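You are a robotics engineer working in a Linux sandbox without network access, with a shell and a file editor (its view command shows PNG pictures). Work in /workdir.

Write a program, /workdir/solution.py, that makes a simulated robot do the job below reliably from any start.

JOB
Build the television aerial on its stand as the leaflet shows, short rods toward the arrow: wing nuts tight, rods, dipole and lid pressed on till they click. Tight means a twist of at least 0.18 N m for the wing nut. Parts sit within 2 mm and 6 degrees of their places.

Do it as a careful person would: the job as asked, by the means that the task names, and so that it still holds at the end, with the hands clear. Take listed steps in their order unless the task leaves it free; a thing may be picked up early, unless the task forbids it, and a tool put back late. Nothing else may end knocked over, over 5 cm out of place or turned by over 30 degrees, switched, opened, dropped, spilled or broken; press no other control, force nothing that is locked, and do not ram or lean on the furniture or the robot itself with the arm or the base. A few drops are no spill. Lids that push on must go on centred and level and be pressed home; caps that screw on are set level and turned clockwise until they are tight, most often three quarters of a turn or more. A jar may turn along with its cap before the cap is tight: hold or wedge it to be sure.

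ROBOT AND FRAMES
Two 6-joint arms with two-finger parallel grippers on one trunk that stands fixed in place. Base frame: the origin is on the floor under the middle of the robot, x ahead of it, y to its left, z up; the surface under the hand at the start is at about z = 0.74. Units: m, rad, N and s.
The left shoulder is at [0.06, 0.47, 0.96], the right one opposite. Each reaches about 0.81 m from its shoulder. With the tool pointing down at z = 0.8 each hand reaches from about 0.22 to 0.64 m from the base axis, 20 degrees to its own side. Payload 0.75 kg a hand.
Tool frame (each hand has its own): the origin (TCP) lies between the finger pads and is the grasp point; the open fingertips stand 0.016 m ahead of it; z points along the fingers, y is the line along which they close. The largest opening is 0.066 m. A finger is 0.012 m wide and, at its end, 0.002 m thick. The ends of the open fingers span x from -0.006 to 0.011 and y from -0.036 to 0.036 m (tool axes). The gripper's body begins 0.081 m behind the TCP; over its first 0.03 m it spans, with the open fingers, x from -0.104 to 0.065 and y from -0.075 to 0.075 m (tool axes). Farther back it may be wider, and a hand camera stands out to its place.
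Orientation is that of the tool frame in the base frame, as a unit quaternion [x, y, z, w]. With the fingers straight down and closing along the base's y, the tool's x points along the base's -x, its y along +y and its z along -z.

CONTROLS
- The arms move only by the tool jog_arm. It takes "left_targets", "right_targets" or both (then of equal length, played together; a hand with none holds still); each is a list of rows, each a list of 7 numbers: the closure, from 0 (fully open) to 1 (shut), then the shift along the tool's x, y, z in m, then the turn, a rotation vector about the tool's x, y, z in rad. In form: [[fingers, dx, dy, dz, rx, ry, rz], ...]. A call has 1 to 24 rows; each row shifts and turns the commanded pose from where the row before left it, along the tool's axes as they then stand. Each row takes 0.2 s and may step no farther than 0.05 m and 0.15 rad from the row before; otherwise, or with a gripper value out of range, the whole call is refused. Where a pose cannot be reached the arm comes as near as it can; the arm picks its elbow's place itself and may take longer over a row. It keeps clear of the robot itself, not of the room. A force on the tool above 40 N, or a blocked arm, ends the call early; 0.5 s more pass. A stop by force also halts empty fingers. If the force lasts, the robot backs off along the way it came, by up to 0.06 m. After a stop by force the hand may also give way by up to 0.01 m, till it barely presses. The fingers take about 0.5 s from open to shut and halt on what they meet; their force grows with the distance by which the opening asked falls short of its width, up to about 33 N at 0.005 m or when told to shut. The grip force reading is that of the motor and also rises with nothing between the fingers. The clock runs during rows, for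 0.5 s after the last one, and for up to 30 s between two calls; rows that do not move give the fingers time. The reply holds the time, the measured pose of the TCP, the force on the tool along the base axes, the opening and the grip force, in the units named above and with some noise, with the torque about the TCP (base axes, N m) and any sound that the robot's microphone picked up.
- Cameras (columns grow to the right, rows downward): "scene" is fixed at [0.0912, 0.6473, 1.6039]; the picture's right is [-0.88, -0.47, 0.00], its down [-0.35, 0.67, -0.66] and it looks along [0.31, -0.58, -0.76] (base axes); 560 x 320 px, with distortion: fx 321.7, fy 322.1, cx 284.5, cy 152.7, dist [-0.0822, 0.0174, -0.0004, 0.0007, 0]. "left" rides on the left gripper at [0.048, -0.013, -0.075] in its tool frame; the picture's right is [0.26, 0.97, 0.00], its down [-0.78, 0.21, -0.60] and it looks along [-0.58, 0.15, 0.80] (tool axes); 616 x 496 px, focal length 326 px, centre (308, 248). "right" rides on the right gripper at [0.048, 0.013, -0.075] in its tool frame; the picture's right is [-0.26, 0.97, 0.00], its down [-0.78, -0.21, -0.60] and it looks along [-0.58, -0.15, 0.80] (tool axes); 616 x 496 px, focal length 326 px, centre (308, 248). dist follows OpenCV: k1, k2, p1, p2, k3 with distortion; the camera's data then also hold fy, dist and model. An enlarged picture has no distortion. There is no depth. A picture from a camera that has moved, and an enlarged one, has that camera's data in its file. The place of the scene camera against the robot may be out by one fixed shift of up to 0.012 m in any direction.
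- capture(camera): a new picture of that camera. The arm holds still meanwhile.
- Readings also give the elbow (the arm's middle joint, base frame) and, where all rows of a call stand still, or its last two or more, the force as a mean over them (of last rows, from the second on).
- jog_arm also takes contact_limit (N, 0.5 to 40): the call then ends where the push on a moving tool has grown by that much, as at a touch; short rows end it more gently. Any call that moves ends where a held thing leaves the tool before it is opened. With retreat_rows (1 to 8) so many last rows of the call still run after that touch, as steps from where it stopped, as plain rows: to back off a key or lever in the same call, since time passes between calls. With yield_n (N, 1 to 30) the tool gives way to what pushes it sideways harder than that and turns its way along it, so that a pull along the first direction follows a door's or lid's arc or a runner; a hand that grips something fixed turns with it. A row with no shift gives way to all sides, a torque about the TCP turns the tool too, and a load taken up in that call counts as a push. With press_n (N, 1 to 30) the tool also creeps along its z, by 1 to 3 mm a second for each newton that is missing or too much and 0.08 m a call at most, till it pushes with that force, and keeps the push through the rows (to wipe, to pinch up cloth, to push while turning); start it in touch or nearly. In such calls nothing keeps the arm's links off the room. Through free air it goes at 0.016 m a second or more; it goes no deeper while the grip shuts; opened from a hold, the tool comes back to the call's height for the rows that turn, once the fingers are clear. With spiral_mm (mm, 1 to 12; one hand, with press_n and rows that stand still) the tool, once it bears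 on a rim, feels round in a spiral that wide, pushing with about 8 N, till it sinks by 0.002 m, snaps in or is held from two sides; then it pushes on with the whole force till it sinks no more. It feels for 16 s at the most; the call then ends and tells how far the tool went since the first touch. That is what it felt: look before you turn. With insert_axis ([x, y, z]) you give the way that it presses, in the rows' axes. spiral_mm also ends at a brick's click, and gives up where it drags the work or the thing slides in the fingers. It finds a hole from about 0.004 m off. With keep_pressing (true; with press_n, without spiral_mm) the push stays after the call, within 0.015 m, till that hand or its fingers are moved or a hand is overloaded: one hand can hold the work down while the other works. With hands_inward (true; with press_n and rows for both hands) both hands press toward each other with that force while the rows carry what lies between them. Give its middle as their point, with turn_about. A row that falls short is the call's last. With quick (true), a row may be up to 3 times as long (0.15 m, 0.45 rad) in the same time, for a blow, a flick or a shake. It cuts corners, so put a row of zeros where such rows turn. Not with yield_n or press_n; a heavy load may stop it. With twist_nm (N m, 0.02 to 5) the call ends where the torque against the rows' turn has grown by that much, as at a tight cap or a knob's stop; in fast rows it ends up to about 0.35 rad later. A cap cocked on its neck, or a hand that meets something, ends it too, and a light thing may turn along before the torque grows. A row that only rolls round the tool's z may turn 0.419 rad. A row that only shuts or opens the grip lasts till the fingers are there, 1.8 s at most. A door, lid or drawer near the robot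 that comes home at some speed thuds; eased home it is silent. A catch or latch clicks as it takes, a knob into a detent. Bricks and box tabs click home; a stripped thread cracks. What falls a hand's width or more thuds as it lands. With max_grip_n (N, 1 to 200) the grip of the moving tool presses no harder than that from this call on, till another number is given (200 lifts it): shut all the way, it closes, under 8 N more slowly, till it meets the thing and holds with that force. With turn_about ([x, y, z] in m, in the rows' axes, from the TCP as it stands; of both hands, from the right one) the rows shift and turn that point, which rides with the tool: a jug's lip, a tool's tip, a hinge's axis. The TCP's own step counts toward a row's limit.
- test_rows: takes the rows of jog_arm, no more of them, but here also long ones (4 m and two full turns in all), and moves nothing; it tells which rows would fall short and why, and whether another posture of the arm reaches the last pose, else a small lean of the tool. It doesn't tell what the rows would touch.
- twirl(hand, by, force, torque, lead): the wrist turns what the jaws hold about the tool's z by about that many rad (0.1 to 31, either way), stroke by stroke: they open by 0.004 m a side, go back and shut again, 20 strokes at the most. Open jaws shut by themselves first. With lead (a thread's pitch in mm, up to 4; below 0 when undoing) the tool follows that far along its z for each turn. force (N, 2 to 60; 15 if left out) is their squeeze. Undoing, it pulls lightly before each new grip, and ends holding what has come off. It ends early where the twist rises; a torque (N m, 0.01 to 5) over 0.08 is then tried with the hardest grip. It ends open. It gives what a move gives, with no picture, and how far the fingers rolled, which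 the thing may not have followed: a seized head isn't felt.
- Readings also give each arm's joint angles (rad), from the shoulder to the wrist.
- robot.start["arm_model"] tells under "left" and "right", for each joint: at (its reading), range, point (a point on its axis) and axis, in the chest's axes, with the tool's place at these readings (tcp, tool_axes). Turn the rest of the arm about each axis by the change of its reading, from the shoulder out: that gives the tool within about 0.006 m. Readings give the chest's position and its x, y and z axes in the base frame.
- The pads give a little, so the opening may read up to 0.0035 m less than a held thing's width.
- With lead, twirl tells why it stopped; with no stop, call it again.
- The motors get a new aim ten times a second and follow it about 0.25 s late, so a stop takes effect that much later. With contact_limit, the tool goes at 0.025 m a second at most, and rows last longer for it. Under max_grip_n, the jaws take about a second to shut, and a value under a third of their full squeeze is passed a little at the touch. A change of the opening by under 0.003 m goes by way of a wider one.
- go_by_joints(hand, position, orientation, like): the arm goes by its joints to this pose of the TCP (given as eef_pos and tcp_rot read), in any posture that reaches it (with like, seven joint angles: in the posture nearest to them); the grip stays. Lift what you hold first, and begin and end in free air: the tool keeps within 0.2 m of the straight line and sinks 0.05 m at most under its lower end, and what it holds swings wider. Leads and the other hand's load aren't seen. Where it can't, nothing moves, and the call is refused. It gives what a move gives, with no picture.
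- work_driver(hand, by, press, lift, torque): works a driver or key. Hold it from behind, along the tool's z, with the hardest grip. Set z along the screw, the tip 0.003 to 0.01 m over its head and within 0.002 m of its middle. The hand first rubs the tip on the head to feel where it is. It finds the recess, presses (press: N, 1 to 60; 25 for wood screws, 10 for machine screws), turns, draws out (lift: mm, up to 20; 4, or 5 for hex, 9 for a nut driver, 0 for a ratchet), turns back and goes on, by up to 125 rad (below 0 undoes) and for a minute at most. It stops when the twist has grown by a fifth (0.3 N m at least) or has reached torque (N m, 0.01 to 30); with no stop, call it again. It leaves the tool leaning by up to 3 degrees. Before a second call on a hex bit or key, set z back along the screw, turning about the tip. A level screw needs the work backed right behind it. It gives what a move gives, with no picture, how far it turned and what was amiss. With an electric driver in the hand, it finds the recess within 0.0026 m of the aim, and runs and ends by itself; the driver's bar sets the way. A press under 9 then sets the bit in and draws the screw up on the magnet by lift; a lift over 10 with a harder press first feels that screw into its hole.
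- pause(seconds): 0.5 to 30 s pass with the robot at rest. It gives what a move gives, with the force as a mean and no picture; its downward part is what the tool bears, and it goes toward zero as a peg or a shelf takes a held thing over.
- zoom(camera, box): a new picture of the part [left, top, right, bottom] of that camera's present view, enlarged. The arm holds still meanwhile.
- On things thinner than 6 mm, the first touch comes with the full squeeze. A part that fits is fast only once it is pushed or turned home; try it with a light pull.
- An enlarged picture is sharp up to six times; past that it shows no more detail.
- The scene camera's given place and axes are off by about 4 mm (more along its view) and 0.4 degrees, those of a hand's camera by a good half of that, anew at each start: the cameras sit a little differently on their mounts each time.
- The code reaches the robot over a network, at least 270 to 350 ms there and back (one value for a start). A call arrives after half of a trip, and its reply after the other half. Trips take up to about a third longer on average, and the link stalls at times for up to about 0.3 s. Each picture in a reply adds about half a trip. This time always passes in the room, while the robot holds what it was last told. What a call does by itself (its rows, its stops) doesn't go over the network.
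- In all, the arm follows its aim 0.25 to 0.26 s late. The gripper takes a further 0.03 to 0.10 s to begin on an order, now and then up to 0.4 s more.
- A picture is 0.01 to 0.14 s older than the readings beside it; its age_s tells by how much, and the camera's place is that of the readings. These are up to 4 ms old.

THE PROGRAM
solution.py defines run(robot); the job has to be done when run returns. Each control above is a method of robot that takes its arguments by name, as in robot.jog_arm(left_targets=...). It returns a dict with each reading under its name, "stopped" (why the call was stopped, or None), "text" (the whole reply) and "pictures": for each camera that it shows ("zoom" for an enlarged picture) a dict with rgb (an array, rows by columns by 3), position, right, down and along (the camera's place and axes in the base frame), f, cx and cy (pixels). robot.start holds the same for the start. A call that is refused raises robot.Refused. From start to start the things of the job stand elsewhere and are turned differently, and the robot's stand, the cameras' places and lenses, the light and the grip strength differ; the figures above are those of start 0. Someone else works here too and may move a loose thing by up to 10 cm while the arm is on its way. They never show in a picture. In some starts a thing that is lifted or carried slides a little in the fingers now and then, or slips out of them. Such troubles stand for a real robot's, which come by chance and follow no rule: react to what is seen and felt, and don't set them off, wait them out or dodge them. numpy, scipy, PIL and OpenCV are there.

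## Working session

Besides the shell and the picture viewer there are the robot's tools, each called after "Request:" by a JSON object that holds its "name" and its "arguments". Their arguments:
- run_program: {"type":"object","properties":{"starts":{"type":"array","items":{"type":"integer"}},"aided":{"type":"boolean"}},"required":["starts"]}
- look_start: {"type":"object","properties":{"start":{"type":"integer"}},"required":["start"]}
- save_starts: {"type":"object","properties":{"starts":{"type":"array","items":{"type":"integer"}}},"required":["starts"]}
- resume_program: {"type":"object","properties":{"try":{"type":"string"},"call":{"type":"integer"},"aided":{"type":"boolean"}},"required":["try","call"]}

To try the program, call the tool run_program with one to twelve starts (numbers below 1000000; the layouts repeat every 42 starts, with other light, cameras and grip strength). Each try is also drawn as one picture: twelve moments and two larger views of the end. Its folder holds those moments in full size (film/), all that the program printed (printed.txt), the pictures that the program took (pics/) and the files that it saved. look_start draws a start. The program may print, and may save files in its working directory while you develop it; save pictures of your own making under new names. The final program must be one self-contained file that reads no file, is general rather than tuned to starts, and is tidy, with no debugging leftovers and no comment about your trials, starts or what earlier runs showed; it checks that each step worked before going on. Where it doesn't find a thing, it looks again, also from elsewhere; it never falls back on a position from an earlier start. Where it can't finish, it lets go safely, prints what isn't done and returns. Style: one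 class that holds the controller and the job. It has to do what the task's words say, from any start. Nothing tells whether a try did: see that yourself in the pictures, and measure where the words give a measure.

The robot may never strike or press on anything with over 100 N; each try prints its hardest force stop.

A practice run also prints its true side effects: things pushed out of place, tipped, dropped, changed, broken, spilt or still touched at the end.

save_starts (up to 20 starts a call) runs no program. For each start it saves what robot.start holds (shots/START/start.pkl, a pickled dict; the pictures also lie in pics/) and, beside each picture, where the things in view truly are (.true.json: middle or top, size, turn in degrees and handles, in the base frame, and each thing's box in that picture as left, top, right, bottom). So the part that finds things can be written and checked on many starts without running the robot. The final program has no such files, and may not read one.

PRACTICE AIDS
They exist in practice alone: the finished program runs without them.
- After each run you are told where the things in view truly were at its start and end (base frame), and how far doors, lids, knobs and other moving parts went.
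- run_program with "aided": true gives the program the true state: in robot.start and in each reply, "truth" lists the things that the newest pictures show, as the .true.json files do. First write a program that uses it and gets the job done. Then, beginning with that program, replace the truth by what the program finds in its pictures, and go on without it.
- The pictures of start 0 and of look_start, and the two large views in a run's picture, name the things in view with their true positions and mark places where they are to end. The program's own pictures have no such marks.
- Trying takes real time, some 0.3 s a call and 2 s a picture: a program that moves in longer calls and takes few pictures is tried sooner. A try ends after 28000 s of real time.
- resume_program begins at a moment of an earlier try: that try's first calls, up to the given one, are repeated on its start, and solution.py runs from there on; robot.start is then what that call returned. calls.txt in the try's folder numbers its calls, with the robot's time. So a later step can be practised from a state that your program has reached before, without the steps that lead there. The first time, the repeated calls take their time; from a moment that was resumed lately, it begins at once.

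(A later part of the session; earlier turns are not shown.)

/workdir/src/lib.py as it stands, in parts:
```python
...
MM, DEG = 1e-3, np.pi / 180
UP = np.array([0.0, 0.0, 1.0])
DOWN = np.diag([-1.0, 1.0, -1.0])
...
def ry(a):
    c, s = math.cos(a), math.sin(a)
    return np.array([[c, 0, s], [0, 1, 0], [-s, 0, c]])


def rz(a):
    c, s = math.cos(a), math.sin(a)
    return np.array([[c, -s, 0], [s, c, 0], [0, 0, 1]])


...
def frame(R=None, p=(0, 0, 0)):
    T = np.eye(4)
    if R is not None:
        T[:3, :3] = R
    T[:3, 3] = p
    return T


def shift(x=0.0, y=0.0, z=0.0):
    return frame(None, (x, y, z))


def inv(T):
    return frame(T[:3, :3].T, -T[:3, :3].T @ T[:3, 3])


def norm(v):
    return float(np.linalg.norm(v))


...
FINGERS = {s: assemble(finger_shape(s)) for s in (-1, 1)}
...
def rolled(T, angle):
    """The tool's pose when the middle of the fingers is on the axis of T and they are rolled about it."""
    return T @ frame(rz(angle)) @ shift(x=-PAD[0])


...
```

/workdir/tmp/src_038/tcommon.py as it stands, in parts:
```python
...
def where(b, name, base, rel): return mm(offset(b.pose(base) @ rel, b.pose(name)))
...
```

```bash
cd /workdir && cat src/c_parts.py | cut -c1-220
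```

```text
def legs(length, height):
    """The two legs of a clip, which straddle the boom."""
    return [p for s in (-1, 1) for p in prism([(s * 11.1, 0), (s * 9.7, 0), (s * 7.9, 1.6), (s * 7.9, height), (s * 11.1, height)],
                                              -length, length, 'x', w=0.6)]


def stud(x, foot, top):
    return tube((x, 0, foot), (x, 0, top - 1), 2.8, ends=(0.5, 0)) + ring((x, 0, top), 2.0, rim=True)


def rod_shape(half):
    return (box(-7, 7, -11.1, 11.1, 9.1, 23, 1.3, w=2) + legs(7, 9.1) + tube((0, 0, 9.1), (0, 0, 4.5), 1.9, 0.6, ends=(0, 0), vague=0.3)
            + [p for s in (-1, 1) for p in tube((0, s * 11.1, 16), (0, s * half, 16), 4.95, ends=(1, 5), vague=0.7)])


def stand_shape():
    arrow = [(89.6, -9.2), (124.6, -9.2), (124.6, -22.4), (155, 0), (124.6, 22.4), (124.6, 9.2), (89.6, 9.2)]
    return (box(-170, 170, -42.5, 42.5, 0, 8.5, 2) + tube((-10.1, 0, 8.5), (-10.1, 0, 79.8), 12.4, ends=(0.5, 0))
            + box(-50.2, 30, -13.3, 13.3, 79.8, 85.8, 1.8) + stud(-35.1, 85.8, 112) + stud(14.9, 85.8, 112)
            + outline([(x, y, 8.6) for x, y in arrow]))


def boom_shape(sides=1.0):
    holes = [ring((x, 0, 15), 3.35 if abs(x) == 25 else 2.37, w=3) for x in (-125, -68, -25, 25, 70, 125, 180, 235, 290)]
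    ends = [outline([(x, -7.5, 15), (x, 7.5, 15)]) for x in (-279.5, 305.5)] if sides < 1 else []
    return box(-279.5, 305.5, -7.5, 7.5, 0, 15, w=sides) + stud(-265, 15, 28) + sum(holes + ends, [])


def clamp_shape():
    return (box(-37.5, 37.5, -11.1, 11.1, 9, 12) + box(-37.5, 37.5, -11.1, -7.9, 0, 9) + box(-37.5, 37.5, 7.9, 11.1, 0, 9)
            + [p for x in (-25, 25) for p in ring((x, 0, 12), 3.7, w=2) + ring((x, 0, 9), 3.7, (0, 0, -1), 2)])


def nut_shape():
    wing = [(5.3, 0), (12.25, 4.5), (16, 12.2), (14.5, 19), (9.35, 19), (5.3, 9.5)]
    return (tube((0, 0, 0), (0, 0, 9), 7.26) + ring((0, 0, 9), 3.3) + ring((0, 0, 0), 3.3, (0, 0, -1))
            + [p for s in (-1, 1) for p in prism([(s * x, z) for x, z in wing], -1.5, 1.5, 'y')])


def bracket_shape():
    pieces = box(-24.6, 25.4, -7.4, 7.4, 9.5, 13) + ring((-44.5, 0, 13), 3.5, w=2)
    for x0, x1 in ((-55.5, -24.6), (25.4, 43.3)):
        pieces += box(x0, x1, -11, 11, 9.5, 13) + box(x0, x1, -11, -8.1, 0, 9.5) + box(x0, x1, 8.1, 11, 0, 9.5)
    for x, top in STEPS:
        pieces += box(x - 12, x + 12, -7.4, 7.4, top - 12, top) + ring((x, 0, top), 2.4, w=2)
        if top > 25:
            pieces += box(x - 12, x - 7, -7, 7, 13, top - 12)
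    return pieces


def dipole_shape():
    pieces = (box(-22.3, 22.3, -27, 27, 14.8, 22, 2.7) + box(-18.5, 18.5, -23.5, 23.5, 22, 28) + legs(20, 14.8)
              + outline([(14.5, 19.5, 28), (-14.5, 19.5, 28), (-14.5, -19.5, 28), (14.5, -19.5, 28)]))
    for s in (-1, 1):
        bow = [(16.45 * np.cos(a), s * (108 + 16.45 * np.sin(a)), 17.25) for a in np.linspace(0, np.pi, 5)]
        path = [(16.45, s * 27, 17.25)] + bow + [(-16.45, s * 27, 17.25)]
        for a, b in zip(path, path[1:]):
            pieces += tube(a, b, 2.85, ends=(0, 0), vague=0.6)
    return pieces


def balun_shape():
    return box(-14, 14, -19, 19, 0, 1.3) + box(-8, 8, -10.6, 10.6, -2, 20, 3.4) + ring((0, 14.2, 1.5), 3) + ring((0, -14.2, 1.5), 3)


def lid_shape():
    return box(-22, 22, -27, 27, 0, 24, 1) + outline([(x, y, 0) for x, y in ((19, 24), (-19, 24), (-19, -24), (19, -24))], (0, 0, -1))


def finger_shape(s, apart=0.0):
    """A finger in the tool's frame, on side s and that many mm from the middle."""
    tip, root, knuckle, carrier = [(x0, x1, s * (apart + y0), s * (apart + y1), z) for x0, x1, y0, y1, z in (
        (-1.5, 8.6, 0.2, 1.7, 15.7), (-17.5, 17.5, 4.5, 22.2, -30), (-27, 28, 6.4, 25, -42), (-33, 29, 8.3, 25, -62))]
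    return loft(tip, root) + loft(root, knuckle, w=0) + loft(knuckle, carrier, w=0)


STEPS = ((-4.5, 25), (19.5, 59), (43.4, 93))
ROD_LENGTHS = {'reflector': 139, 'red': 84, 'yellow': 74, 'green': 64}
SHAPES = {kind: assemble(pieces) for kind, pieces in {
    'stand': stand_shape(), 'boom': boom_shape(), 'clamp': clamp_shape(), 'nut': nut_shape(), 'bracket': bracket_shape(),
    'dipole': dipole_shape(), 'balun': balun_shape(), 'lid': lid_shape(),
    **{kind: rod_shape(half) for kind, half in ROD_LENGTHS.items()}}.items()}
FINGERS = {s: assemble(finger_shape(s)) for s in (-1, 1)}
TABLE, MAT, MAT_SIZE, WORK_AREA = 0.740, 0.747, np.array([0.36, 0.9]), np.array([0.33, 0.72])
MAT_SHAPE = assemble(box(-180, 180, -450, 450, -2, 0))
SINGLE = ('stand', 'boom', 'clamp', 'bracket', 'dipole', 'balun', 'lid')
```

```bash
cd /workdir && sed -n 150,374p src/f_core.py
```

```text
    # ---- looking
    def width(self, hand):
        return float(self.reply[hand + '_gripper_width'])

    def find_fingers(self, hand, view):
        """Measures the camera's place on the hand by the edges of the fingers."""
        both = assemble([p for s in (-1, 1) for p in finger_shape(s, 500 * self.width(hand))])
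        C, J = self.relative(hand, hand + ' camera')
        cover = J @ self.P @ J.T
        found = search(view, both, C, cover)
        if found and found.score > 0.2:
            self.absorb(J, cover, found, FIT_NOISE)

    def picture(self, hand):
        """A new view of the hand's camera."""
        reply = self.robot.capture(camera=hand)
        picture = reply['pictures'][hand]
        self.listen(hand, reply)
        self.note_joints(hand, joints_at(hand, self.q[hand], camera_pose(picture) @ inv(self.lens[hand])))
        return self.view_of(hand, picture)

    def view_of(self, hand, picture):
        view, eye = make_view(picture), inv(self.nodes[hand + ' camera'].T)
        view.hand, view.camera = hand, hand + ' camera'
        view.q, view.width = self.q[hand].copy(), self.width(hand)  # dev
        view.fingers = [(FINGERS[s], eye @ shift(y=s * self.width(hand) / 2)) for s in (-1, 1)]
        return view

    def blockers(self, view, without=()):
        """The fingers and the parts that may stand in the way of a view."""
        eye = inv(self.pose(view.camera))
        return view.fingers + [(SHAPES[kind], eye @ T) for name, (kind, T) in self.layout().items() if name not in without]

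    def match(self, view, name, slack=np.zeros(6), tries=4, riders=()):
        """The best fit in a view of a part, as one body with its riders; or None.

        It is sought where it is known to be, with some more slack for it or for the stand that it is mounted on."""
        (C, J), shape = self.relative(name, view.camera), SHAPES[self.nodes[name].kind]
        if riders:
            bodies = [(SHAPES[self.nodes[other].kind], inv(self.pose(view.camera)) @ self.pose(other)) for other in (name, *riders)]
            shape = joined([(other, inv(C) @ U) for other, U in bodies[:1] + overlapping(view, shape, C, bodies[1:], 1000)])
        play = J[:, self.nodes[self.carrier(name)].at] * slack
        cover = J @ self.P @ J.T + play @ play.T + np.diag(FIT_NOISE ** 2)
        others = [C @ inv(self.nodes[name].T) @ T for T in self.swivels(name, cover)]
        found = search(view, shape, C, cover, self.blockers(view, (name, *riders)), tries, others)
        self.trace_fit(view, name + '+' * bool(riders), found, found is not None and found.score >= 0.25 and found.odd < 45, slack.any(), shape)  # dev
        if found is None or found.score < 0.25 or found.odd > 45:
            return None
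        found.J, found.cover = J, cover
        return found

    def carrier(self, name):
        return 'stand' if name in self.mounted else name

    def locate(self, view, name, slack=None, tries=4, riders=()):
        """Takes in the fit of a part in a view. With slack, a clearly better fit farther away wins. Returns the fit or None."""
        found = self.match(view, name, tries=tries, riders=riders)
        if slack is not None:
            other = self.match(view, name, slack, 8, riders)
            if other and other.score > (0.35 * bool(riders) if not found else (1.12 if found.odd < 12 else 1) * found.score):
                self.loosen(self.carrier(name), slack)
                found = other
        if found:
            far = max(1.0, norm(move(found.C, found.middle)) / 0.13)
            self.absorb(found.J, found.cover, found, FIT_NOISE * (4 if riders else far))
        return found

    def locate_work(self, view, slack=5 * SLIDING):
        """Takes in the fit of the stand with all that is mounted on it, as it may have been pushed a little."""
        first, *riders = self.mounted + ['stand']
        return self.locate(view, first, slack, riders=riders)

    # ---- moving
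    def jog(self, hand, aims, closure=None, **options):
        """Sets the fingers and takes the commanded joints through the given ones. Returns why that was stopped, if it was."""
        if closure is not None:
            self.closure[hand] = float(np.clip(closure, 0, 1))
        stops, last, longest = [], self.aim[hand], spread(140, 140, 140, 24, 24, 24) if options.get('quick') else spread(45, 45, 45, 8, 8, 8)
        for aim in aims:
            step = offset(forward(hand, last), forward(hand, aim)) / longest
            stops += list(np.linspace(last, aim, int(max(norm(step[:3]), norm(step[3:]))) + 2)[1:])
            last = aim
        for k in range(0, len(stops), 24):
            rows, aim, play, T = [], self.aim[hand], self.play[hand], forward(hand, self.aim[hand])
            for q in stops[k:k + 24]:
                step = offset(T, forward(hand, q)).round(4)
                rows.append([self.closure[hand], *step.tolist()])
                T = nudge(T, step)
                q = joints_at(hand, q, T)
                aim, play = q, np.clip(play + q - aim, -PLAY, PLAY)
            self.note_reply(hand, self.robot.jog_arm(**{hand + '_targets': rows}, **options))
            self.aim[hand], self.play[hand] = aim, play
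            stopped = self.check_progress(hand)
            if stopped:
                return stopped
        return None

    def note_reply(self, moved, reply):
        """Takes in the readings after a hand has moved."""
        self.reply = reply
        for hand in HANDS:
            q = read_joints(reply, hand)
            if hand == moved or norm(q - self.q[hand]) > 0.003:
                self.note_joints(hand, q)
        self.listen(moved, reply)

    def check_progress(self, hand):
        """Why a move was stopped, if it was. An arm that lags is given time to catch up."""
        stopped, lagging = self.reply['stopped'], lambda: np.abs(self.q[hand] - self.aim[hand])[:5].max() > 0.08
        if stopped and 'now the measured one' in stopped:
            self.aim[hand], self.lead[hand] = self.q[hand].copy(), (-SAG, np.zeros(6))
        elif lagging():
            self.note_reply(hand, self.robot.pause(seconds=1))
            if lagging():
                log('   RESYNC', hand, (self.q[hand] - self.aim[hand]).round(3))  # dev
                self.aim[hand], self.lead[hand] = self.q[hand] - SAG, (-SAG, np.zeros(6))
                return stopped or 'the arm has not followed'
        return stopped

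    def listen(self, hand, reply):
        """Counts the parts that click on and pop off. A lid holds faster than the dipole under it."""
        for sound in re.findall('snap|click|pop', reply['text'].partition('heard')[2].partition('\n')[0]):
            self.latched = max(self.latched + (-1 if sound == 'pop' else 1), 0)
            self.clicked = sound != 'pop' or (self.clicked and self.step().kind == 'lid')
            if sound == 'pop':
                near = self.neighbours(move(self.pose(hand), PAD), 1.0, ['lid'])
                self.suspects = [other for name in near for other in [name] + ['lid'] * (name == 'dipole')]

    def step(self):
        return self.steps[min(len(self.mounted), len(self.steps) - 1)]

    def unlatched(self, more=0):
        """How many of the mounted parts, with so many more, lack their click."""
        return sum(step.clicks for step in self.steps[:len(self.mounted) + more]) - self.latched

    def aims_along(self, hand, path, start=None):
        """What to command so that the joints follow a path, from a start or from where they are, in spite of the play
        that friction leaves them."""
        aims, aim, play, last = [], self.aim[hand], self.play[hand], self.q[hand] if start is None else start
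        for q in path:
            take_up = (np.sign(q - last) * PLAY - play) * np.minimum(np.abs(q - last) / 0.0015, 1)
            if abs(take_up[1]) > 0.012:
                aims.append(aim + 0.8 * take_up)
            aim, play, last = aim + take_up + q - last, play + take_up, q
            aims.append(aim)
        return aims

    def line(self, hand, goal, pace):
        """Joint readings along the straight line from the tool's true pose to the goal."""
        start = self.pose(hand)
        way = offset(start, goal)
        count = int(np.ceil(max(norm(way[:3]) / pace, norm(way[3:]) / 0.08, 1e-6)))
        return self.through(hand, [nudge(start, way * (k + 1) / count) for k in range(count)])

    def through(self, hand, poses, slight=0.014):
        """Joint readings for true poses of the tool.

        The shoulder has the most friction: where it would turn only slightly, the other joints stand in for it."""
        path = [self.joints_for(hand, T, -0.04) for T in poses]
        if any(q is None for q in path):
            raise RuntimeError('the place is out of reach')
        if np.abs(np.array(path)[:, 1] - self.q[hand][1]).max() < slight:
            for q in path:
                J = np.diag([1, 1, 1, 0.01, 0.01, 0.01]) @ adjoint(shift(*PAD)) @ jacobian(hand, q)
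                q += np.insert(np.linalg.lstsq(np.delete(J, 1, 1), J[:, 1], rcond=None)[0], 1, -1) * (q[1] - self.q[hand][1])
        return path

    def follow(self, hand, path, closure=None, **options):
        """Takes the joints along a path; False if the move was stopped."""
        return not self.jog(hand, self.aims_along(hand, path), closure, **options)

    def glide(self, hand, goal, pace=0.012, closure=None, **options):
        """Moves the tool straight to its goal, pace metres a row."""
        return self.follow(hand, self.line(hand, goal, pace), closure, **options)

    def set_fingers(self, hand, width):
        self.jog(hand, [self.aim[hand]], 1 - width / OPENING)

    def ease(self, hand, goal, joints):
        """A short move by those joints alone that takes the foot of the load, or the fingertips, to where the goal has them."""
        T, q = self.pose(hand), self.q[hand].copy()
        W = np.diag([1, 1, 1 if 1 in joints else 0.01, 0.01, 0.01, 0.1]) @ adjoint(frame(T[:3, :3].T)) @ adjoint(shift(*self.tip(hand)))
        q[joints] += np.linalg.lstsq((W @ jacobian(hand, q))[:, joints], W @ offset(T, goal), rcond=None)[0]
        return self.follow(hand, [q])

    def tip(self, hand):
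        return self.nodes[self.load(hand)].T[:3, 3] if self.load(hand) else PAD

    def settle(self, hand, goal, tolerance=0.0005):
        """Corrects what the last move left over sideways. The wrist does it, for it has the least friction."""
        for _ in range(4):
            self.note_lead(hand)
            error = move(goal, self.tip(hand)) - move(self.pose(hand), self.tip(hand))
            log('   settle', (error * 1e3).round(1), mm(offset(self.pose(hand), goal))[3:])  # dev
            if norm(error[:2]) < tolerance:
                return
            if norm(error[:2]) < 0.004:
                self.ease(hand, goal, [3, 4, 5])
            else:
                self.glide(hand, lifted(goal, -max(error[2], 0)))

    def bearing(self, hand):
        """The force with which the hand presses down."""
        return self.reply[hand + '_force'][2]

    def pressure(self, hand, force):
        """By how much the motors have to aim beyond the joints to press down with that force, so that the tool does not slide sideways."""
        return jacobian(hand, self.q[hand])[:3].T @ (self.pose(hand)[2, :3] * -force) / STIFFNESS

    def push(self, hand, force):
        self.jog(hand, [self.aim[hand] + self.pressure(hand, force * share) for share in (0.5, 1)])

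    def note_lead(self, hand):
        """Notes how far the aim of the motors lies from the joints while the hand touches nothing."""
        self.lead[hand] = self.aim[hand] - self.q[hand] - 0.7 * self.play[hand], 0.3 * self.play[hand]

    def relax(self, hand, force=0):
        """Takes the aim of the motors back to where they only carry the arm, and press down with that force."""
        for _ in range(2):
            aim = self.q[hand] + self.lead[hand][0] + self.pressure(hand, force)
            self.jog(hand, [(self.aim[hand] + aim) / 2, aim])
            self.play[hand] = self.lead[hand][1]
            state(self, hand, '   relaxed')  # dev
            if abs(self.bearing(hand) - force) < 6:
                return
```

```bash
cd /workdir && cat > dev/ns1.py <<'E'
import sys,time
exec(open('/workdir/src/lib.py').read().split('# ================= development only')[0])
np.set_printoptions(precision=2,suppress=True,linewidth=200)
wing=np.array([(5.3,0),(12.25,4.5),(16,12.2),(14.5,19),(9.35,19),(5.3,9.5)])
edge=np.vstack([np.linspace(a,b,int(norm(a-b)/1.0)+2)[:-1] for a,b in zip(wing,np.roll(wing,-1,0))])
inner=np.array([(r,z) for r in np.arange(7,15,1.5) for z in np.arange(3,19,1.5) if cv2.pointPolygonTest(wing.astype(np.float32),(float(r),float(z)),False)>0])
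W=np.array([(s*r,y,z) for r,z in np.vstack([edge,inner]) for s in(-1,1) for y in(-1.5,1.5)])*MM
HUBP=np.array([(7.26*np.cos(a),7.26*np.sin(a),z) for a in np.arange(24)*np.pi/12 for z in(0,3,6,9)]+[(4*np.cos(a),4*np.sin(a),9) for a in np.arange(8)*np.pi/4])*MM
TH=np.arange(48)*np.pi/48
WP=np.array([W@rz(-t).T for t in TH]).astype(np.float32)   # clockwise from above
PL={s:FINGERS[s].solids[0].planes.astype(np.float32) for s in(-1,1)}
def pen(T,width,h):
    out=np.zeros(len(TH)); hub=0
    for s in(-1,1):
        M=inv(T@shift(y=s*width/2))@shift(z=h); n=(PL[s][:,:3]@M[:3,:3]).astype(np.float32); d=(PL[s][:,3]-PL[s][:,:3]@M[:3,3]).astype(np.float32)
        D=(n@WP.reshape(-1,3).T-d[:,None]).max(0).reshape(len(TH),-1).min(1)
        out=np.maximum(out,-D); hub=max(hub,-(n@HUBP.T-d[:,None]).max(0).min())
    return out,hub
def middle(slant,tips,pivot):
    R=ry(slant)@DOWN
    return frame(R,pivot*UP-(0.0157-(pivot-tips)/math.cos(slant))*R[:,2])
def trial(slant,tips,pivot,width,h,err,ph0):
    M=shift(*err)@middle(slant,tips,pivot); N=18
    P=[pen(rolled(M,k*np.pi/N),width,h) for k in range(N)]
    hub=max(p[1] for p in P)
    k0=int(ph0*N); T=rolled(M,k0*np.pi/N); i=int(round(((-math.atan2(T[1,0],T[0,0]))%np.pi)/np.pi*48))%48; i0=i; jam=0
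    for k in range(k0,k0+N+4):
        p=P[k%N][0]
        if p[i%48]>0.0003:
            c=[j for j in range(i-2,i+10) if p[j%48]<=0.0003]
            if c: i=min(c,key=lambda j:abs(j-i-0.4))
            else: i=min(range(i,i+10),key=lambda j:p[j%48]); jam+=1
    return (i-i0)/48, jam, hub
rng=np.random.default_rng(0); E=rng.normal(size=(24,3))*[2e-3,2e-3,1.5e-3]; PH=rng.random(24)
def score(slant,tips,pivot,width,h):
    r=np.array([trial(slant,tips,pivot,width,h,e,p) for e,p in zip(E,PH)])
    return (r[:,0]<0.75).mean(), (r[:,1]>0).mean(), (r[:,2]>0.0005).mean()
if __name__=='__main__':
    t=time.time()
    for sl in (0,15,25):
        s=sl*DEG; tips=max(0.002+0.023*math.sin(s),0.007)
        for h in (0.0056,0.001): print('now',sl,h,np.array(score(s,tips,0.014,0.017,h)),round(time.time()-t))
E
OMP_NUM_THREADS=1 python3 dev/ns1.py
```

```text
now 0 0.0056 [0.   0.   0.62] 0
now 0 0.001 [0.  0.  0.5] 1
now 15 0.0056 [0.   0.   0.83] 1
now 15 0.001 [0.   0.   0.71] 1
now 25 0.0056 [0.   0.   0.79] 2
now 25 0.001 [0.04 0.12 0.38] 2
```

```bash
cd /workdir && grep -E "stroke|back off|NUT|tighten" runs/038_start10/log.txt | sed -E 's/ M \[[^]]*\]//; s/lag \[[^]]*\]//; s/ +/ /g' | cut -c1-130 | head -48
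```

```text
[266] NUT nut 2 5.7 False
[275] stroke 0 twist 0.03 off [ 0.8 -0.1 -1.2 1.7 0.1 0. ] F [-5.5, -7.2, -0.5] w 0.0171 1.3 tool [500.5 -5.8 878.4]
[276] back off [-0.6 0.6 0.6 -1.4 -0.7 -0. ] F [1.9, 2.1, 1.6] w 0.0419 0.1 tool [495.6 -2.9 875.1]
[277] stroke 1 twist 0.03 off [-3.6 7.6 -5.6 0.3 -0.5 0. ] F [2.0, 1.3, 7.1] w 0.0182 2.4 tool [506.9 -5.2 886. ]
[282] NUT nut 2 5.3 False
[290] stroke 0 twist 0.05 off [2.1 1.7 0.5 0.9 0.1 0. ] F [3.2, 7.2, 2.7] w 0.0175 1.2 tool [501.1 -3.5 877.6]
[291] back off [-2.5 2.1 3.6 -1.6 -0.8 -0. ] F [-4.0, -2.6, 0.0] w 0.0416 0.0 tool [494.3 -3.4 871.4]
[292] stroke 1 twist 0.06 off [-4.3 7.3 -5.2 0.4 -0.4 0. ] F [1.8, -0.9, 2.7] w 0.0169 1.1 tool [506.9 -6.1 885.6]
[297] NUT nut 2 4.8 False
[308] stroke 0 twist 0.03 off [2.8 0.6 0.3 1. 0.2 0. ] F [-4.2, -3.0, -0.8] w 0.017 1.4 tool [499.9 -3.9 877.2]
[309] back off [-1.2 1.2 1.4 -1.4 -0.5 -0. ] F [-2.6, -3.1, -0.7] w 0.042 0.1 tool [494.9 -3.4 874.1]
[310] stroke 1 twist 0.02 off [-6.7 7.5 -4.5 0. -0.3 0. ] F [0.2, -3.3, 1.9] w 0.0167 0.1 tool [508.9 -7.7 885.2]
[315] NUT nut 2 3.8 False
[322] stroke 0 twist 0.08 off [ 2.1 0.8 -0.4 1.1 -0.1 0. ] F [-7.0, -7.1, -1.3] w 0.0172 0.8 tool [500.5 -3.8 877.9]
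[323] back off [-1.5 0.9 1.9 -1.5 -0.5 -0. ] F [-0.1, -0.3, -0.5] w 0.0421 0.0 tool [495.1 -2.4 873.7]
[324] stroke 1 twist 0.03 off [-6.5 7.2 -4.6 0.4 -0.5 0. ] F [-0.9, -6.4, 2.4] w 0.0172 0.1 tool [508.8 -7.1 885.2]
[329] NUT nut 2 3.6 False
[337] stroke 0 twist 0.02 off [ 4.2 -1.6 0.4 1.6 0.2 0. ] F [-4.3, -2.4, 0.4] w 0.0175 0.0 tool [497.2 -3.9 876.1]
[338] back off [-0.3 2.1 1.4 -1.7 -0.6 -0. ] F [-1.7, -2.6, 1.1] w 0.0422 0.1 tool [495.3 -4.4 874.2]
[339] stroke 1 twist 0.02 off [ 4.3 4.6 -3. 0.6 0.3 0. ] F [1.2, 2.3, 2.7] w 0.0162 0.1 tool [500. -0.7 881.7]
[340] back off [-2. 0.1 1. -1.5 -0.9 -0. ] F [-3.8, -4.6, -0.2] w 0.0417 0.1 tool [493.8 -2.2 874.5]
[341] stroke 2 twist -0.01 off [-0.4 -1.7 -1.1 -0.8 -0. -0. ] F [-0.4, 1.0, 0.6] w 0.0172 1.9 tool [496.3 0. 878.3]
[342] stroke 3 twist -0.02 off [-6.4 5.5 -5.1 0.7 -0.5 0. ] F [0.9, -1.3, 2.5] w 0.0162 0.0 tool [506.9 -8.6 885. ]
[347] NUT nut 2 2.4 False
[354] stroke 0 twist -0.01 off [ 1.5 1.3 0.6 0.9 -0. 0. ] F [-0.6, -0.7, 0.9] w 0.0171 1.5 tool [501.7 -3.9 877.4]
[355] back off [-0.9 1.7 3.8 -1.3 -0.4 -0. ] F [0.2, -0.7, 1.4] w 0.0421 0.1 tool [496.5 -3. 871.9]
[356] stroke 1 twist 0.03 off [ 0.4 3.6 -2.6 0.9 -0.1 0. ] F [-2.7, -2.5, 6.0] w 0.0166 0.0 tool [502.9 -3.9 881.4]
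[357] back off [-2.4 0.7 1.1 -1.6 -1. -0. ] F [-4.7, -6.4, -0.2] w 0.042 0.0 tool [494.3 -2.4 874.1]
[358] stroke 2 twist -0.00 off [-6.2 6.3 -3.6 0.5 -0.6 0. ] F [5.8, 3.4, 6.1] w 0.0168 0.1 tool [508.5 -7.4 884. ]
[363] NUT nut 2 2.1 False
[371] stroke 0 twist 0.10 off [ 1.3 1.7 -0.1 0.7 0. 0. ] F [-6.9, -8.1, -0.8] w 0.0176 0.6 tool [501.9 -3.9 878.2]
[372] back off [-0.8 1.7 3.6 -1.2 -0.4 -0. ] F [-2.7, -3.3, -0.1] w 0.0421 0.1 tool [496.5 -3.1 872.1]
[373] stroke 1 twist 0.04 off [-6.3 4.8 -3.7 0.9 -0.5 0. ] F [0.4, -5.2, 1.3] w 0.0166 0.0 tool [507.6 -8.5 883.4]
[378] NUT nut 2 1.7 False
[389] stroke 0 twist 0.02 off [ 1.1 1.4 -0.6 1.3 -0.1 0. ] F [-3.6, -4.3, -0.1] w 0.0167 0.0 tool [501.7 -4.1 878.6]
[390] back off [ 0.5 0.5 0.6 -1.6 -0.6 -0. ] F [0.2, -1.5, 1.0] w 0.0415 0.2 tool [496.9 -2.6 875.6]
[391] stroke 1 twist 0.01 off [-6. 5.8 -3.3 0.8 -0.7 0. ] F [7.3, 2.0, 4.7] w 0.0163 0.0 tool [508.4 -7.1 883.5]
[396] NUT nut 2 1.0 False
[403] stroke 0 twist 0.05 off [ 2.1 0.1 0.3 1.3 -0. 0. ] F [-4.9, -4.3, -0.7] w 0.0172 1.2 tool [500.3 -4. 877.2]
[404] back off [-1.4 1. 1.9 -1.5 -0.5 -0. ] F [2.7, 3.6, 1.3] w 0.0421 0.1 tool [495.3 -2.4 873.8]
[405] stroke 1 twist 0.04 off [-6.3 5.9 -4. 0.6 -0.7 0. ] F [1.5, -1.3, 0.4] w 0.0166 0.1 tool [508.1 -7.6 884.2]
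[410] NUT nut 2 0.7 False
[417] stroke 0 twist 0.03 off [ 2. -0.3 -0.8 1.2 0.2 0. ] F [-10.0, -7.1, -0.7] w 0.0171 0.7 tool [499.7 -4.8 878. ]
[418] back off [-2.2 3.4 3.8 -1.4 -0.8 -0. ] F [-2.2, -2.2, 0.5] w 0.0424 0.1 tool [494.9 -4.3 871.1]
[419] stroke 1 twist 0.03 off [ 1.3 3.9 -2.7 0.6 0.1 0. ] F [1.9, 2.3, 1.4] w 0.0166 0.0 tool [502.2 -3.1 881.6]
[420] back off [ 0. 0.6 0.2 -1.3 -0.6 -0. ] F [-5.9, -7.8, -0.3] w 0.042 0.1 tool [496. -3. 875.8]
[421] stroke 2 twist 0.02 off [-6.7 6. -3.3 0.4 -0.5 0. ] F [-3.7, -8.7, 1.5] w 0.017 0.1 tool [508.7 -7.9 883.6]
[426] NUT nut 2 0.6 False
```

```bash
cd /workdir && awk '$1>=271 && $1<=279' runs/038_start10/trace.txt | cut -c1-260; awk '$1>=305 && $1<=311' runs/038_start10/trace.txt | cut -c1-260; grep -E "^\[(27[4-8]|29[0-3])\]" runs/038_start10/log.txt | cut -c1-250; sed -n 1,30p src/f_core.py
```

```text
271 jog_arm {'right_targets': 1} 544.5 [0.5007, 0.0091, 0.8894] [0.885, 0.857, 0.0, 0.873, -0.232, 0.963, -0.094] [-4.1, -3.5, 0.8] [-0.09, 0.15, -0.06] 0.0421
272 jog_arm {'right_targets': 1} 545.6 [0.5004, 0.0088, 0.889] [0.885, 0.857, 0.0, 0.873, -0.232, 0.965, -0.091] [-4.9, -5.5, 0.1] [0.1, -0.12, 0.08] 0.0421
273 jog_arm {'right_targets': 1} 546.7 [0.5, 0.0078, 0.881] [0.885, 0.871, 0.0, 0.866, -0.23, 0.972, -0.093] [-7.5, -8.9, -1.3] [0.08, -0.03, 0.0] 0.0421
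274 jog_arm {'right_targets': 5, 'quick': True} 548.6 [0.5027, 0.004, 0.881] [0.878, 0.873, 0.0, 0.86, -0.23, 0.981, 1.375] [1.4, 2.2, 2.1] [-0.02, -0.02, 0.03] 0.0421
275 jog_arm {'right_targets': 3, 'quick': True, 'twist_nm': 0.25} 550.5 [0.4998, 0.0018, 0.8813] [0.878, 0.873, 0.0, 0.853, -0.22, 1.011, 1.792] [-5.5, -7.2, -0.5] [0.15, -0.06, 0.08] 0.0171
276 jog_arm {'right_targets': 11, 'quick': True} 553.9 [0.4941, 0.0071, 0.8783] [0.892, 0.874, 0.0, 0.86, -0.227, 1.0, -1.974] [1.9, 2.1, 1.6] [0.09, -0.05, 0.05] 0.0419
277 jog_arm {'right_targets': 11, 'quick': True, 'twist_nm': 0.25} 557.7 [0.5061, 0.0025, 0.8891] [0.874, 0.871, 0.0, 0.836, -0.234, 1.005, 1.777] [2.0, 1.3, 7.1] [0.22, -0.19, 0.08] 0.0182
278 jog_arm {'right_targets': 2} 558.9 [0.5064, 0.0025, 0.8893] [0.873, 0.871, 0.0, 0.838, -0.23, 1.004, 1.772] [3.5, 4.6, 5.2] [-0.09, 0.03, -0.05] 0.0171
279 jog_arm {'right_targets': 1} 560.3 [0.5065, 0.0022, 0.8892] [0.873, 0.871, 0.0, 0.838, -0.23, 1.004, 1.772] [1.1, 2.2, 1.2] [-0.03, 0.01, -0.01] 0.0422
305 jog_arm {'right_targets': 1} 605.0 [0.5006, 0.0091, 0.8861] [0.883, 0.867, 0.0, 0.857, -0.225, 0.974, -0.098] [2.0, 2.0, 1.5] [0.05, -0.05, -0.03] 0.0416
306 jog_arm {'right_targets': 1} 606.1 [0.4991, 0.0063, 0.8787] [0.885, 0.869, 0.0, 0.878, -0.236, 0.965, -0.087] [3.2, 3.3, 2.3] [-0.1, 0.1, -0.03] 0.0416
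307 jog_arm {'right_targets': 3, 'quick': True} 607.6 [0.5013, 0.0061, 0.8812] [0.881, 0.867, 0.0, 0.871, -0.232, 0.967, 0.627] [-4.5, -4.8, 0.1] [0.09, 0.01, 0.02] 0.0416
308 jog_arm {'right_targets': 4, 'quick': True, 'twist_nm': 0.25} 609.5 [0.4991, 0.0038, 0.8806] [0.881, 0.869, 0.0, 0.867, -0.222, 0.988, 1.787] [-4.2, -3.0, -0.8] [0.14, -0.03, 0.08] 0.017
309 jog_arm {'right_targets': 11, 'quick': True} 612.9 [0.4934, 0.0069, 0.8777] [0.894, 0.869, 0.0, 0.874, -0.234, 0.991, -1.96] [-2.6, -3.1, -0.7] [0.03, -0.07, 0.04] 0.042
310 jog_arm {'right_targets': 11, 'quick': True, 'twist_nm': 0.25} 616.4 [0.5081, 0.0001, 0.8887] [0.867, 0.864, 0.0, 0.853, -0.23, 0.99, 1.773] [0.2, -3.3, 1.9] [0.15, -0.14, 0.05] 0.0167
311 jog_arm {'right_targets': 2} 618.0 [0.5087, 0.0005, 0.8888] [0.867, 0.86, 0.0, 0.862, -0.23, 0.977, 1.772] [0.6, 1.9, 3.9] [0.04, 0.04, 0.0] 0.0167
[275] stroke 0 twist 0.03 off [ 0.8 -0.1 -1.2  1.7  0.1  0. ] F [-5.5, -7.2, -0.5] M [0.15, -0.06, 0.08] w 0.0171 1.3 lag [ -0.  -2.  -6.   6.   5. -10.] tool [500.5  -5.8 878.4]
[276]    back off [-0.6  0.6  0.6 -1.4 -0.7 -0. ] F [1.9, 2.1, 1.6] M [0.09, -0.05, 0.05] w 0.0419 0.1 lag [ -1.  -1. -10.  -0.  -1.   7.] tool [495.6  -2.9 875.1]
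[277] stroke 1 twist 0.03 off [-3.6  7.6 -5.6  0.3 -0.5  0. ] F [2.0, 1.3, 7.1] M [0.22, -0.19, 0.08] w 0.0182 2.4 lag [ -3.  -3. -19.  -7.  -2. -13.] tool [506.9  -5.2 886. ]
[278]    relaxed F [3.5, 4.6, 5.2] M [-0.09, 0.03, -0.05] w 0.0171 0.0 lag [  2.   8. -11.   2.   6.  -3.] tool [507.2  -5.3 886.2]
[290] stroke 0 twist 0.05 off [2.1 1.7 0.5 0.9 0.1 0. ] F [3.2, 7.2, 2.7] M [-0.08, 0.03, 0.03] w 0.0175 1.2 lag [  3.   2. -19.   3.   3. -13.] tool [501.1  -3.5 877.6]
[291]    back off [-2.5  2.1  3.6 -1.6 -0.8 -0. ] F [-4.0, -2.6, 0.0] M [0.12, -0.1, 0.02] w 0.0416 0.0 lag [ 0.  3. -8. -1.  7.  9.] tool [494.3  -3.4 871.4]
[292] stroke 1 twist 0.06 off [-4.3  7.3 -5.2  0.4 -0.4  0. ] F [1.8, -0.9, 2.7] M [0.08, -0.1, 0.08] w 0.0169 1.1 lag [ -4.  -1. -13.  -4.   4.  -9.] tool [506.9  -6.1 885.6]
[293]    relaxed F [-2.7, -3.3, 0.0] M [0.12, -0.08, 0.02] w 0.0166 0.5 lag [ 1.  9. -6. -2.  6.  4.] tool [507.   -6.4 885.6]
# ---------------------------------------------------------------- the controller and the job
JOINT_ERRORS = np.array([[0.014, 0.016, 0.02, 0.028, 0.034, 0.034], [0, 0.0015, 0.003, 0.02, 0.02, 0], [0.003] * 6, [0.003] * 6])
WOBBLE = spread(0.8, 0.8, 0.8, 0.18, 0.18, 0.12)
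FIT_NOISE = spread(0.12, 0.12, 0.12, 0.1, 0.1, 0.1)
MAT_NOISE = spread(3, 5, 4, 0.5, 0.5, 0.4)
SAG = np.array([0, 0.025, 0.004, 0, 0.002, 0])
PLAY = np.array([0.0024, 0.019, 0.006, 0.0015, 0.003, 0.0024])
STIFFNESS = np.array([300.0, 530, 300, 100, 130, 30])
SLIDING = spread(1, 1, 0.1, 0.03, 0.03, 0.3)
DETOURS = np.random.default_rng(0).uniform((-0.06, -0.06, 0), (0.06, 0.06, 0.03), (60, 2, 3))
PECKS = np.array([(0, 0), (0, 0), (0, -1), (0, 1), (-1, 0), (1, 0), (-1, -1), (1, 1), (1, -1), (-1, 1)]) * 1.2 * MM
SWEEP = np.array([0, 0, -1, 1, -2, 2, -3, 3, -1, 1]) * 1.2 * MM
HOLD_DOWN, PATIENCE = 5, 10


class AerialBuilder:
    def __init__(self, robot):
        self.robot, self.reply = robot, robot.start
        self.q = {hand: read_joints(robot.start, hand) for hand in HANDS}
        self.aim = {hand: self.q[hand].copy() for hand in HANDS}
        self.play = {hand: np.zeros(6) for hand in HANDS}
        self.lead = dict.fromkeys(HANDS, (-SAG, np.zeros(6)))
        self.closure, self.grip = dict.fromkeys(HANDS, 0.0), dict.fromkeys(HANDS)
        self.lens = {hand: inv(read_pose(robot.start, hand)) @ camera_pose(robot.start['pictures'][hand]) for hand in HANDS}
        self.nodes, self.P = {}, np.zeros((0, 0))
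        self.steps, self.mounted, self.cleared, self.refuted, self.suspects = list(LEAFLET), [], [], [], []
        self.transfers = self.latched = self.clarity = 0
        self.stage = self.placed = self.lost_at = None
        self.mountable = self.shifted = self.clicked = False
        self.add('mat', None, shift(0.48, 0, MAT), spread(50, 80, 0.3, 0.03, 0.03, 0.5))
```

```bash
cd /workdir && grep -E "^\[(30[89]|310|32[2-4]|339|34[0-2]|389|39[01])\]" runs/038_start10/log.txt | sed -E 's/ +/ /g' | cut -c1-200; echo; grep -E "stroke|back off" runs/038_start9/log.txt | sed -E 's/ +/ /g' | cut -c1-200 | head -14;  grep -E "SCREW" runs/038_start10/log.txt
```

```text
[308] stroke 0 twist 0.03 off [2.8 0.6 0.3 1. 0.2 0. ] F [-4.2, -3.0, -0.8] M [0.14, -0.03, 0.08] w 0.017 1.4 lag [ 4. 2. -0. 7. -3. -18.] tool [499.9 -3.9 877.2]
[309] back off [-1.2 1.2 1.4 -1.4 -0.5 -0. ] F [-2.6, -3.1, -0.7] M [0.03, -0.07, 0.04] w 0.042 0.1 lag [ 1. 3. -7. -3. 4. 16.] tool [494.9 -3.4 874.1]
[310] stroke 1 twist 0.02 off [-6.7 7.5 -4.5 0. -0.3 0. ] F [0.2, -3.3, 1.9] M [0.15, -0.14, 0.05] w 0.0167 0.1 lag [-8. -2. -8. -5. -6. -9.] tool [508.9 -7.7 885.2]
[322] stroke 0 twist 0.08 off [ 2.1 0.8 -0.4 1.1 -0.1 0. ] F [-7.0, -7.1, -1.3] M [0.1, -0.1, 0.1] w 0.0172 0.8 lag [ 2. -1. -7. 5. 6. -17.] tool [500.5 -3.8 877.9]
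[323] back off [-1.5 0.9 1.9 -1.5 -0.5 -0. ] F [-0.1, -0.3, -0.5] M [0.13, -0.05, 0.03] w 0.0421 0.0 lag [ -1. 1. -10. -1. 5. 13.] tool [495.1 -2.4 873.7]
[324] stroke 1 twist 0.03 off [-6.5 7.2 -4.6 0.4 -0.5 0. ] F [-0.9, -6.4, 2.4] M [0.17, -0.17, 0.06] w 0.0172 0.1 lag [ -8. -1. -18. -4. 5. -9.] tool [508.8 -7.1 885.2]
[339] stroke 1 twist 0.02 off [ 4.3 4.6 -3. 0.6 0.3 0. ] F [1.2, 2.3, 2.7] M [0.11, -0.11, 0.04] w 0.0162 0.1 lag [ 5. -0. -10. 2. -1. -9.] tool [500. -0.7 881.7]
[340] back off [-2. 0.1 1. -1.5 -0.9 -0. ] F [-3.8, -4.6, -0.2] M [0.08, -0.1, 0.02] w 0.0417 0.1 lag [ 0. 1. -6. -1. 4. 4.] tool [493.8 -2.2 874.5]
[341] reply jog_arm stopped in row 5 (right hand): the held thing left the tool; the commanded pose is now the measured one ['stopped in row 5 (right hand): the held thing left the tool; the commanded
[341] stroke 2 twist -0.01 off [-0.4 -1.7 -1.1 -0.8 -0. -0. ] F [-0.4, 1.0, 0.6] M [0.03, -0.1, -0.02] w 0.0172 1.9 lag [0. 0. 0. 0. 0. 0.] tool [496.3 0. 878.3]
[342] stroke 3 twist -0.02 off [-6.4 5.5 -5.1 0.7 -0.5 0. ] F [0.9, -1.3, 2.5] M [0.13, -0.09, 0.01] w 0.0162 0.0 lag [ -9. -7. -4. -4. -0. -27.] tool [506.9 -8.6 885. ]
[389] stroke 0 twist 0.02 off [ 1.1 1.4 -0.6 1.3 -0.1 0. ] F [-3.6, -4.3, -0.1] M [0.07, -0.11, 0.02] w 0.0167 0.0 lag [ 3. -13. 6. 1. -2. -13.] tool [501.7 -4.1 878.6]
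[390] back off [ 0.5 0.5 0.6 -1.6 -0.6 -0. ] F [0.2, -1.5, 1.0] M [0.11, -0.04, 0.01] w 0.0415 0.2 lag [ -2. -11. -1. -1. 1. 4.] tool [496.9 -2.6 875.6]
[391] stroke 1 twist 0.01 off [-6. 5.8 -3.3 0.8 -0.7 0. ] F [7.3, 2.0, 4.7] M [0.0, 0.06, 0.02] w 0.0163 0.0 lag [ -7. -12. -7. -10. 0. -19.] tool [508.4 -7.1 883.5]

[221] stroke 0 twist 0.03 off [3.9 1. 0.5 1.1 0.1 0. ] F [1.2, 4.4, 3.1] M [0.02, 0.0, 0.03] w 0.0177 1.9 lag [ 9. -1. -12. 3. -3. -10.] tool [453.6 -11.6 878.2]
[222] back off [ 2. -0.5 0.5 -1.5 -0.6 -0. ] F [-2.3, -2.6, 0.2] M [0.03, -0.05, -0.03] w 0.0417 0.0 lag [ 0. 1. -6. -1. 2. 5.] tool [451.9 -11.6 877.9]
[223] stroke 1 twist 0.09 off [ 5.1 1.4 -1.1 1.1 0.2 0. ] F [2.5, 5.1, 7.0] M [0.08, -0.36, 0.02] w 0.0175 2.8 lag [ 7. -1. -17. 5. -5. -15.] tool [453.1 -10.8 879.9]
[224] back off [ 0.6 -1.1 -0.7 -1.5 -0.6 -0. ] F [1.6, 0.6, 0.0] M [0.07, -0.03, -0.06] w 0.0428 0.0 lag [ 1. -0. -6. -1. -3. 8.] tool [450.5 -10.9 879.1]
[225] stroke 2 twist -0.02 off [ 4.7 -0.2 2.4 0.9 0.9 0. ] F [-1.1, -0.4, 1.0] M [-0.1, 0.09, -0.01] w 0.018 0.3 lag [0. 0. 0. 0. 0. 0.] tool [452.1 -12.1 875.9]
[226] stroke 3 twist 0.06 off [8.1 0. 2.4 1. 0.4 0. ] F [2.3, 6.1, -0.3] M [0.22, -0.18, 0.05] w 0.0179 5.6 lag [ 6. 0. -1. 4. -20. -22.] tool [450.5 -8.5 876.5]
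[242] stroke 0 twist 0.06 off [ 1.2 2.2 -0. 0.9 -0.1 0. ] F [-2.2, -2.1, 0.9] M [0.06, -0.12, 0.04] w 0.0178 1.1 lag [ 1. -11. 11. 4. -15. -13.] tool [455.8 -13.8 878.8]
[243] back off [ 2.9 -2.2 -2.3 -1.4 -0.3 -0. ] F [-4.6, -5.0, -1.1] M [0.17, -0.07, -0.04] w 0.0418 0.1 lag [ 2. -9. -1. -3. -2. 13.] tool [452.4 -11.6 881.2]
[244] stroke 1 twist 0.16 off [ 6.6 -0.4 3.6 1.3 0.7 0. ] F [10.2, 16.5, 3.5] M [-0.05, -0.16, 0.12] w 0.0183 8.3 lag [ 10. -8. -2. 11. -23. -15.] tool [450.9 -10.3 875.2]
[245] back off [-0.9 1.4 2.9 -1.9 -1.1 -0. ] F [-1.7, -1.7, -0.9] M [0.13, -0.06, -0.03] w 0.042 0.0 lag [ 2. -9. 8. 2. -11. 11.] tool [448.4 -12.6 875. ]
[246] stroke 2 twist -0.02 off [ 0.1 -0.9 0.6 -0. 0.3 -0. ] F [3.3, 2.8, 1.2] M [-0.04, 0.12, 0.0] w 0.0199 0.0 lag [0. 0. 0. 0. 0. 0.] tool [453.8 -10. 878.8]
[247] stroke 3 twist 0.01 off [ 2.5 1.9 -0.3 1.2 -0.1 0. ] F [-3.5, -0.6, -2.5] M [0.14, -0.2, -0.02] w 0.017 1.3 lag [ 4. -0. -4. 3. -3. -24.] tool [454.7 -13. 879.1]
[248] back off [-0.6 -3.3 -0.3 -1.5 -0.2 -0. ] F [-2.2, -2.3, -1.2] M [0.12, -0.14, -0.03] w 0.0424 0.1 lag [ 6. -1. 7. -3. -8. 1.] tool [449.5 -9.1 879.3]
[249] stroke 4 twist 0.09 off [ 3.1 1.1 -2.6 1.5 0.4 0. ] F [7.0, 8.3, 6.4] M [-0.08, -0.02, 0.08] w 0.0177 2.1 lag [ 8. -5. -6. 6. -7. -21.] tool [453.4 -13.6 881.2]
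[261] SCREW nut 2 right cost 3.3 room 2.3 lean 25
[376] SCREW nut 2 right cost 3.1 room 2.7 lean 25
[595] SCREW nut 1 left cost 1.6 room 2.5 lean 15
[1012] SCREW nut 3 left cost 0.3 room 2.9 lean 0
```

```bash
cd /workdir && cat > dev/ns2.py <<'E'
exec(open('/workdir/dev/ns1.py').read().split("if __name__")[0])
R0=np.hypot(W[:,0],W[:,1])/MM; Z0=W[:,2]/MM
INNER=(Z0>9.4)&(np.abs(W[:,0])/MM<5.3+(Z0-9.5)*4.05/9.5+0.3)
def pen2(T,width,h):
    out=np.zeros(len(TH)); bad=np.zeros(len(TH),bool); hub=0
    for s in(-1,1):
        M=inv(T@shift(y=s*width/2))@shift(z=h); n=(PL[s][:,:3]@M[:3,:3]).astype(np.float32); d=(PL[s][:,3]-PL[s][:,:3]@M[:3,3]).astype(np.float32)
        D=(n@WP.reshape(-1,3).T-d[:,None]).max(0).reshape(len(TH),-1)
        m=-D.min(1); bad=np.where(m>out,INNER[D.argmin(1)],bad) if s>0 else INNER[D.argmin(1)]
        out=np.maximum(out,m) if s>0 else m; hub=max(hub,-(n@HUBP.T-d[:,None]).max(0).min())
    return out,hub,bad
def trial(slant,tips,pivot,width,h,err,ph0):
    M=shift(*err)@middle(slant,tips,pivot); N=12
    P=[pen2(rolled(M,k*np.pi/N),width,h) for k in range(N)]
    hub=max(p[1] for p in P)
    k0=int(ph0*N); T=rolled(M,k0*np.pi/N); i=int(round(((-math.atan2(T[1,0],T[0,0]))%np.pi)/np.pi*48))%48; i0=i; jam=0; inner=0
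    for k in range(k0,k0+N+3):
        p=P[k%N][0]
        if p[i%48]>0.0003:
            c=[j for j in range(i-2,i+12) if p[j%48]<=0.0003]
            if c: i=min(c,key=lambda j:abs(j-i-0.4)); inner+=P[k%N][2][(i-1)%48]
            else: i=min(range(i,i+12),key=lambda j:p[j%48]); jam+=1
    return (i-i0)/48, jam, hub, inner
rng=np.random.default_rng(0); E=rng.normal(size=(20,3))*[2e-3,2e-3,1.5e-3]; E[10:]=-E[:10]; PH=rng.random(20)
def score(slant,tips,pivot,width,h):
    r=np.array([trial(slant,tips,pivot,width,h,e,p) for e,p in zip(E,PH)])
    return np.array([(r[:,0]<0.75).mean(), (r[:,1]>0).mean(), (r[:,2]>0.0005).mean(), (r[:,3]>0).mean()])
for sl in map(int,sys.argv[1:]):
    s=sl*DEG; tips0=max(0.002+0.023*math.sin(s),0.007)
    for width in (17,20,22,24):
      for pivot in ((14,18) if sl else (14,)):
        print(sl,'w',width,'pivot',pivot,*[ (100*score(s,tips0,pivot*MM,width*MM,h)).round().astype(int) for h in (0.0056,0.003,0.0)])
E
(OMP_NUM_THREADS=1 python3 dev/ns2.py 0 15 > tmp/n1.txt & OMP_NUM_THREADS=1 python3 dev/ns2.py 25 > tmp/n2.txt; wait); echo "slip jam hub inner; nut up / mid / down"; cat tmp/n1.txt tmp/n2.txt
```

```text
slip jam hub inner; nut up / mid / down
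0 w 17 pivot 14 [ 0  0 50  5] [ 0  0 50  5] [ 0  0 45 25]
0 w 20 pivot 14 [ 0  0 10  0] [ 0  0 10  5] [0 0 5 5]
0 w 22 pivot 14 [0 0 0 0] [0 0 5 0] [0 0 5 5]
0 w 24 pivot 14 [0 0 0 0] [0 0 0 0] [0 0 0 0]
15 w 17 pivot 14 [ 0  0 70 40] [ 0  0 60 40] [ 0  0 55 40]
15 w 17 pivot 18 [ 0  0 75 30] [ 0  0 60 25] [ 0  0 60 20]
15 w 20 pivot 14 [ 0  0 25 25] [ 0  0 25 20] [ 0  0 25 20]
15 w 20 pivot 18 [ 0  0 35 10] [ 0  0 40  5] [ 0  0 40  5]
15 w 22 pivot 14 [ 0  0 15 15] [0 0 5 5] [0 0 5 5]
15 w 22 pivot 18 [ 0  0 20  5] [ 0  0 25  5] [ 0  0 25  5]
15 w 24 pivot 14 [0 0 5 5] [0 0 5 5] [0 0 5 5]
15 w 24 pivot 18 [ 0  0 15  0] [0 0 5 0] [0 0 5 0]
25 w 17 pivot 14 [ 0  5 60 65] [ 0  0 50 65] [ 0  5 40 60]
25 w 17 pivot 18 [ 0  0 65 40] [ 0  5 70 40] [ 0  0 65 55]
25 w 20 pivot 14 [ 5  0 25 60] [ 5  0 25 40] [ 0  0 25 35]
25 w 20 pivot 18 [ 0  0 45 30] [ 0  0 40 20] [ 0  0 40  5]
25 w 22 pivot 14 [ 0  0 10 40] [ 5  0 10 35] [ 0  0 10 15]
25 w 22 pivot 18 [ 0  0 35 20] [ 0  0 30 10] [ 0  0 30  0]
25 w 24 pivot 14 [ 0  0  5 30] [ 5  5  5 20] [5 0 5 0]
25 w 24 pivot 18 [ 0  0 15  5] [ 0  0 15  0] [ 0  0 15  0]
```

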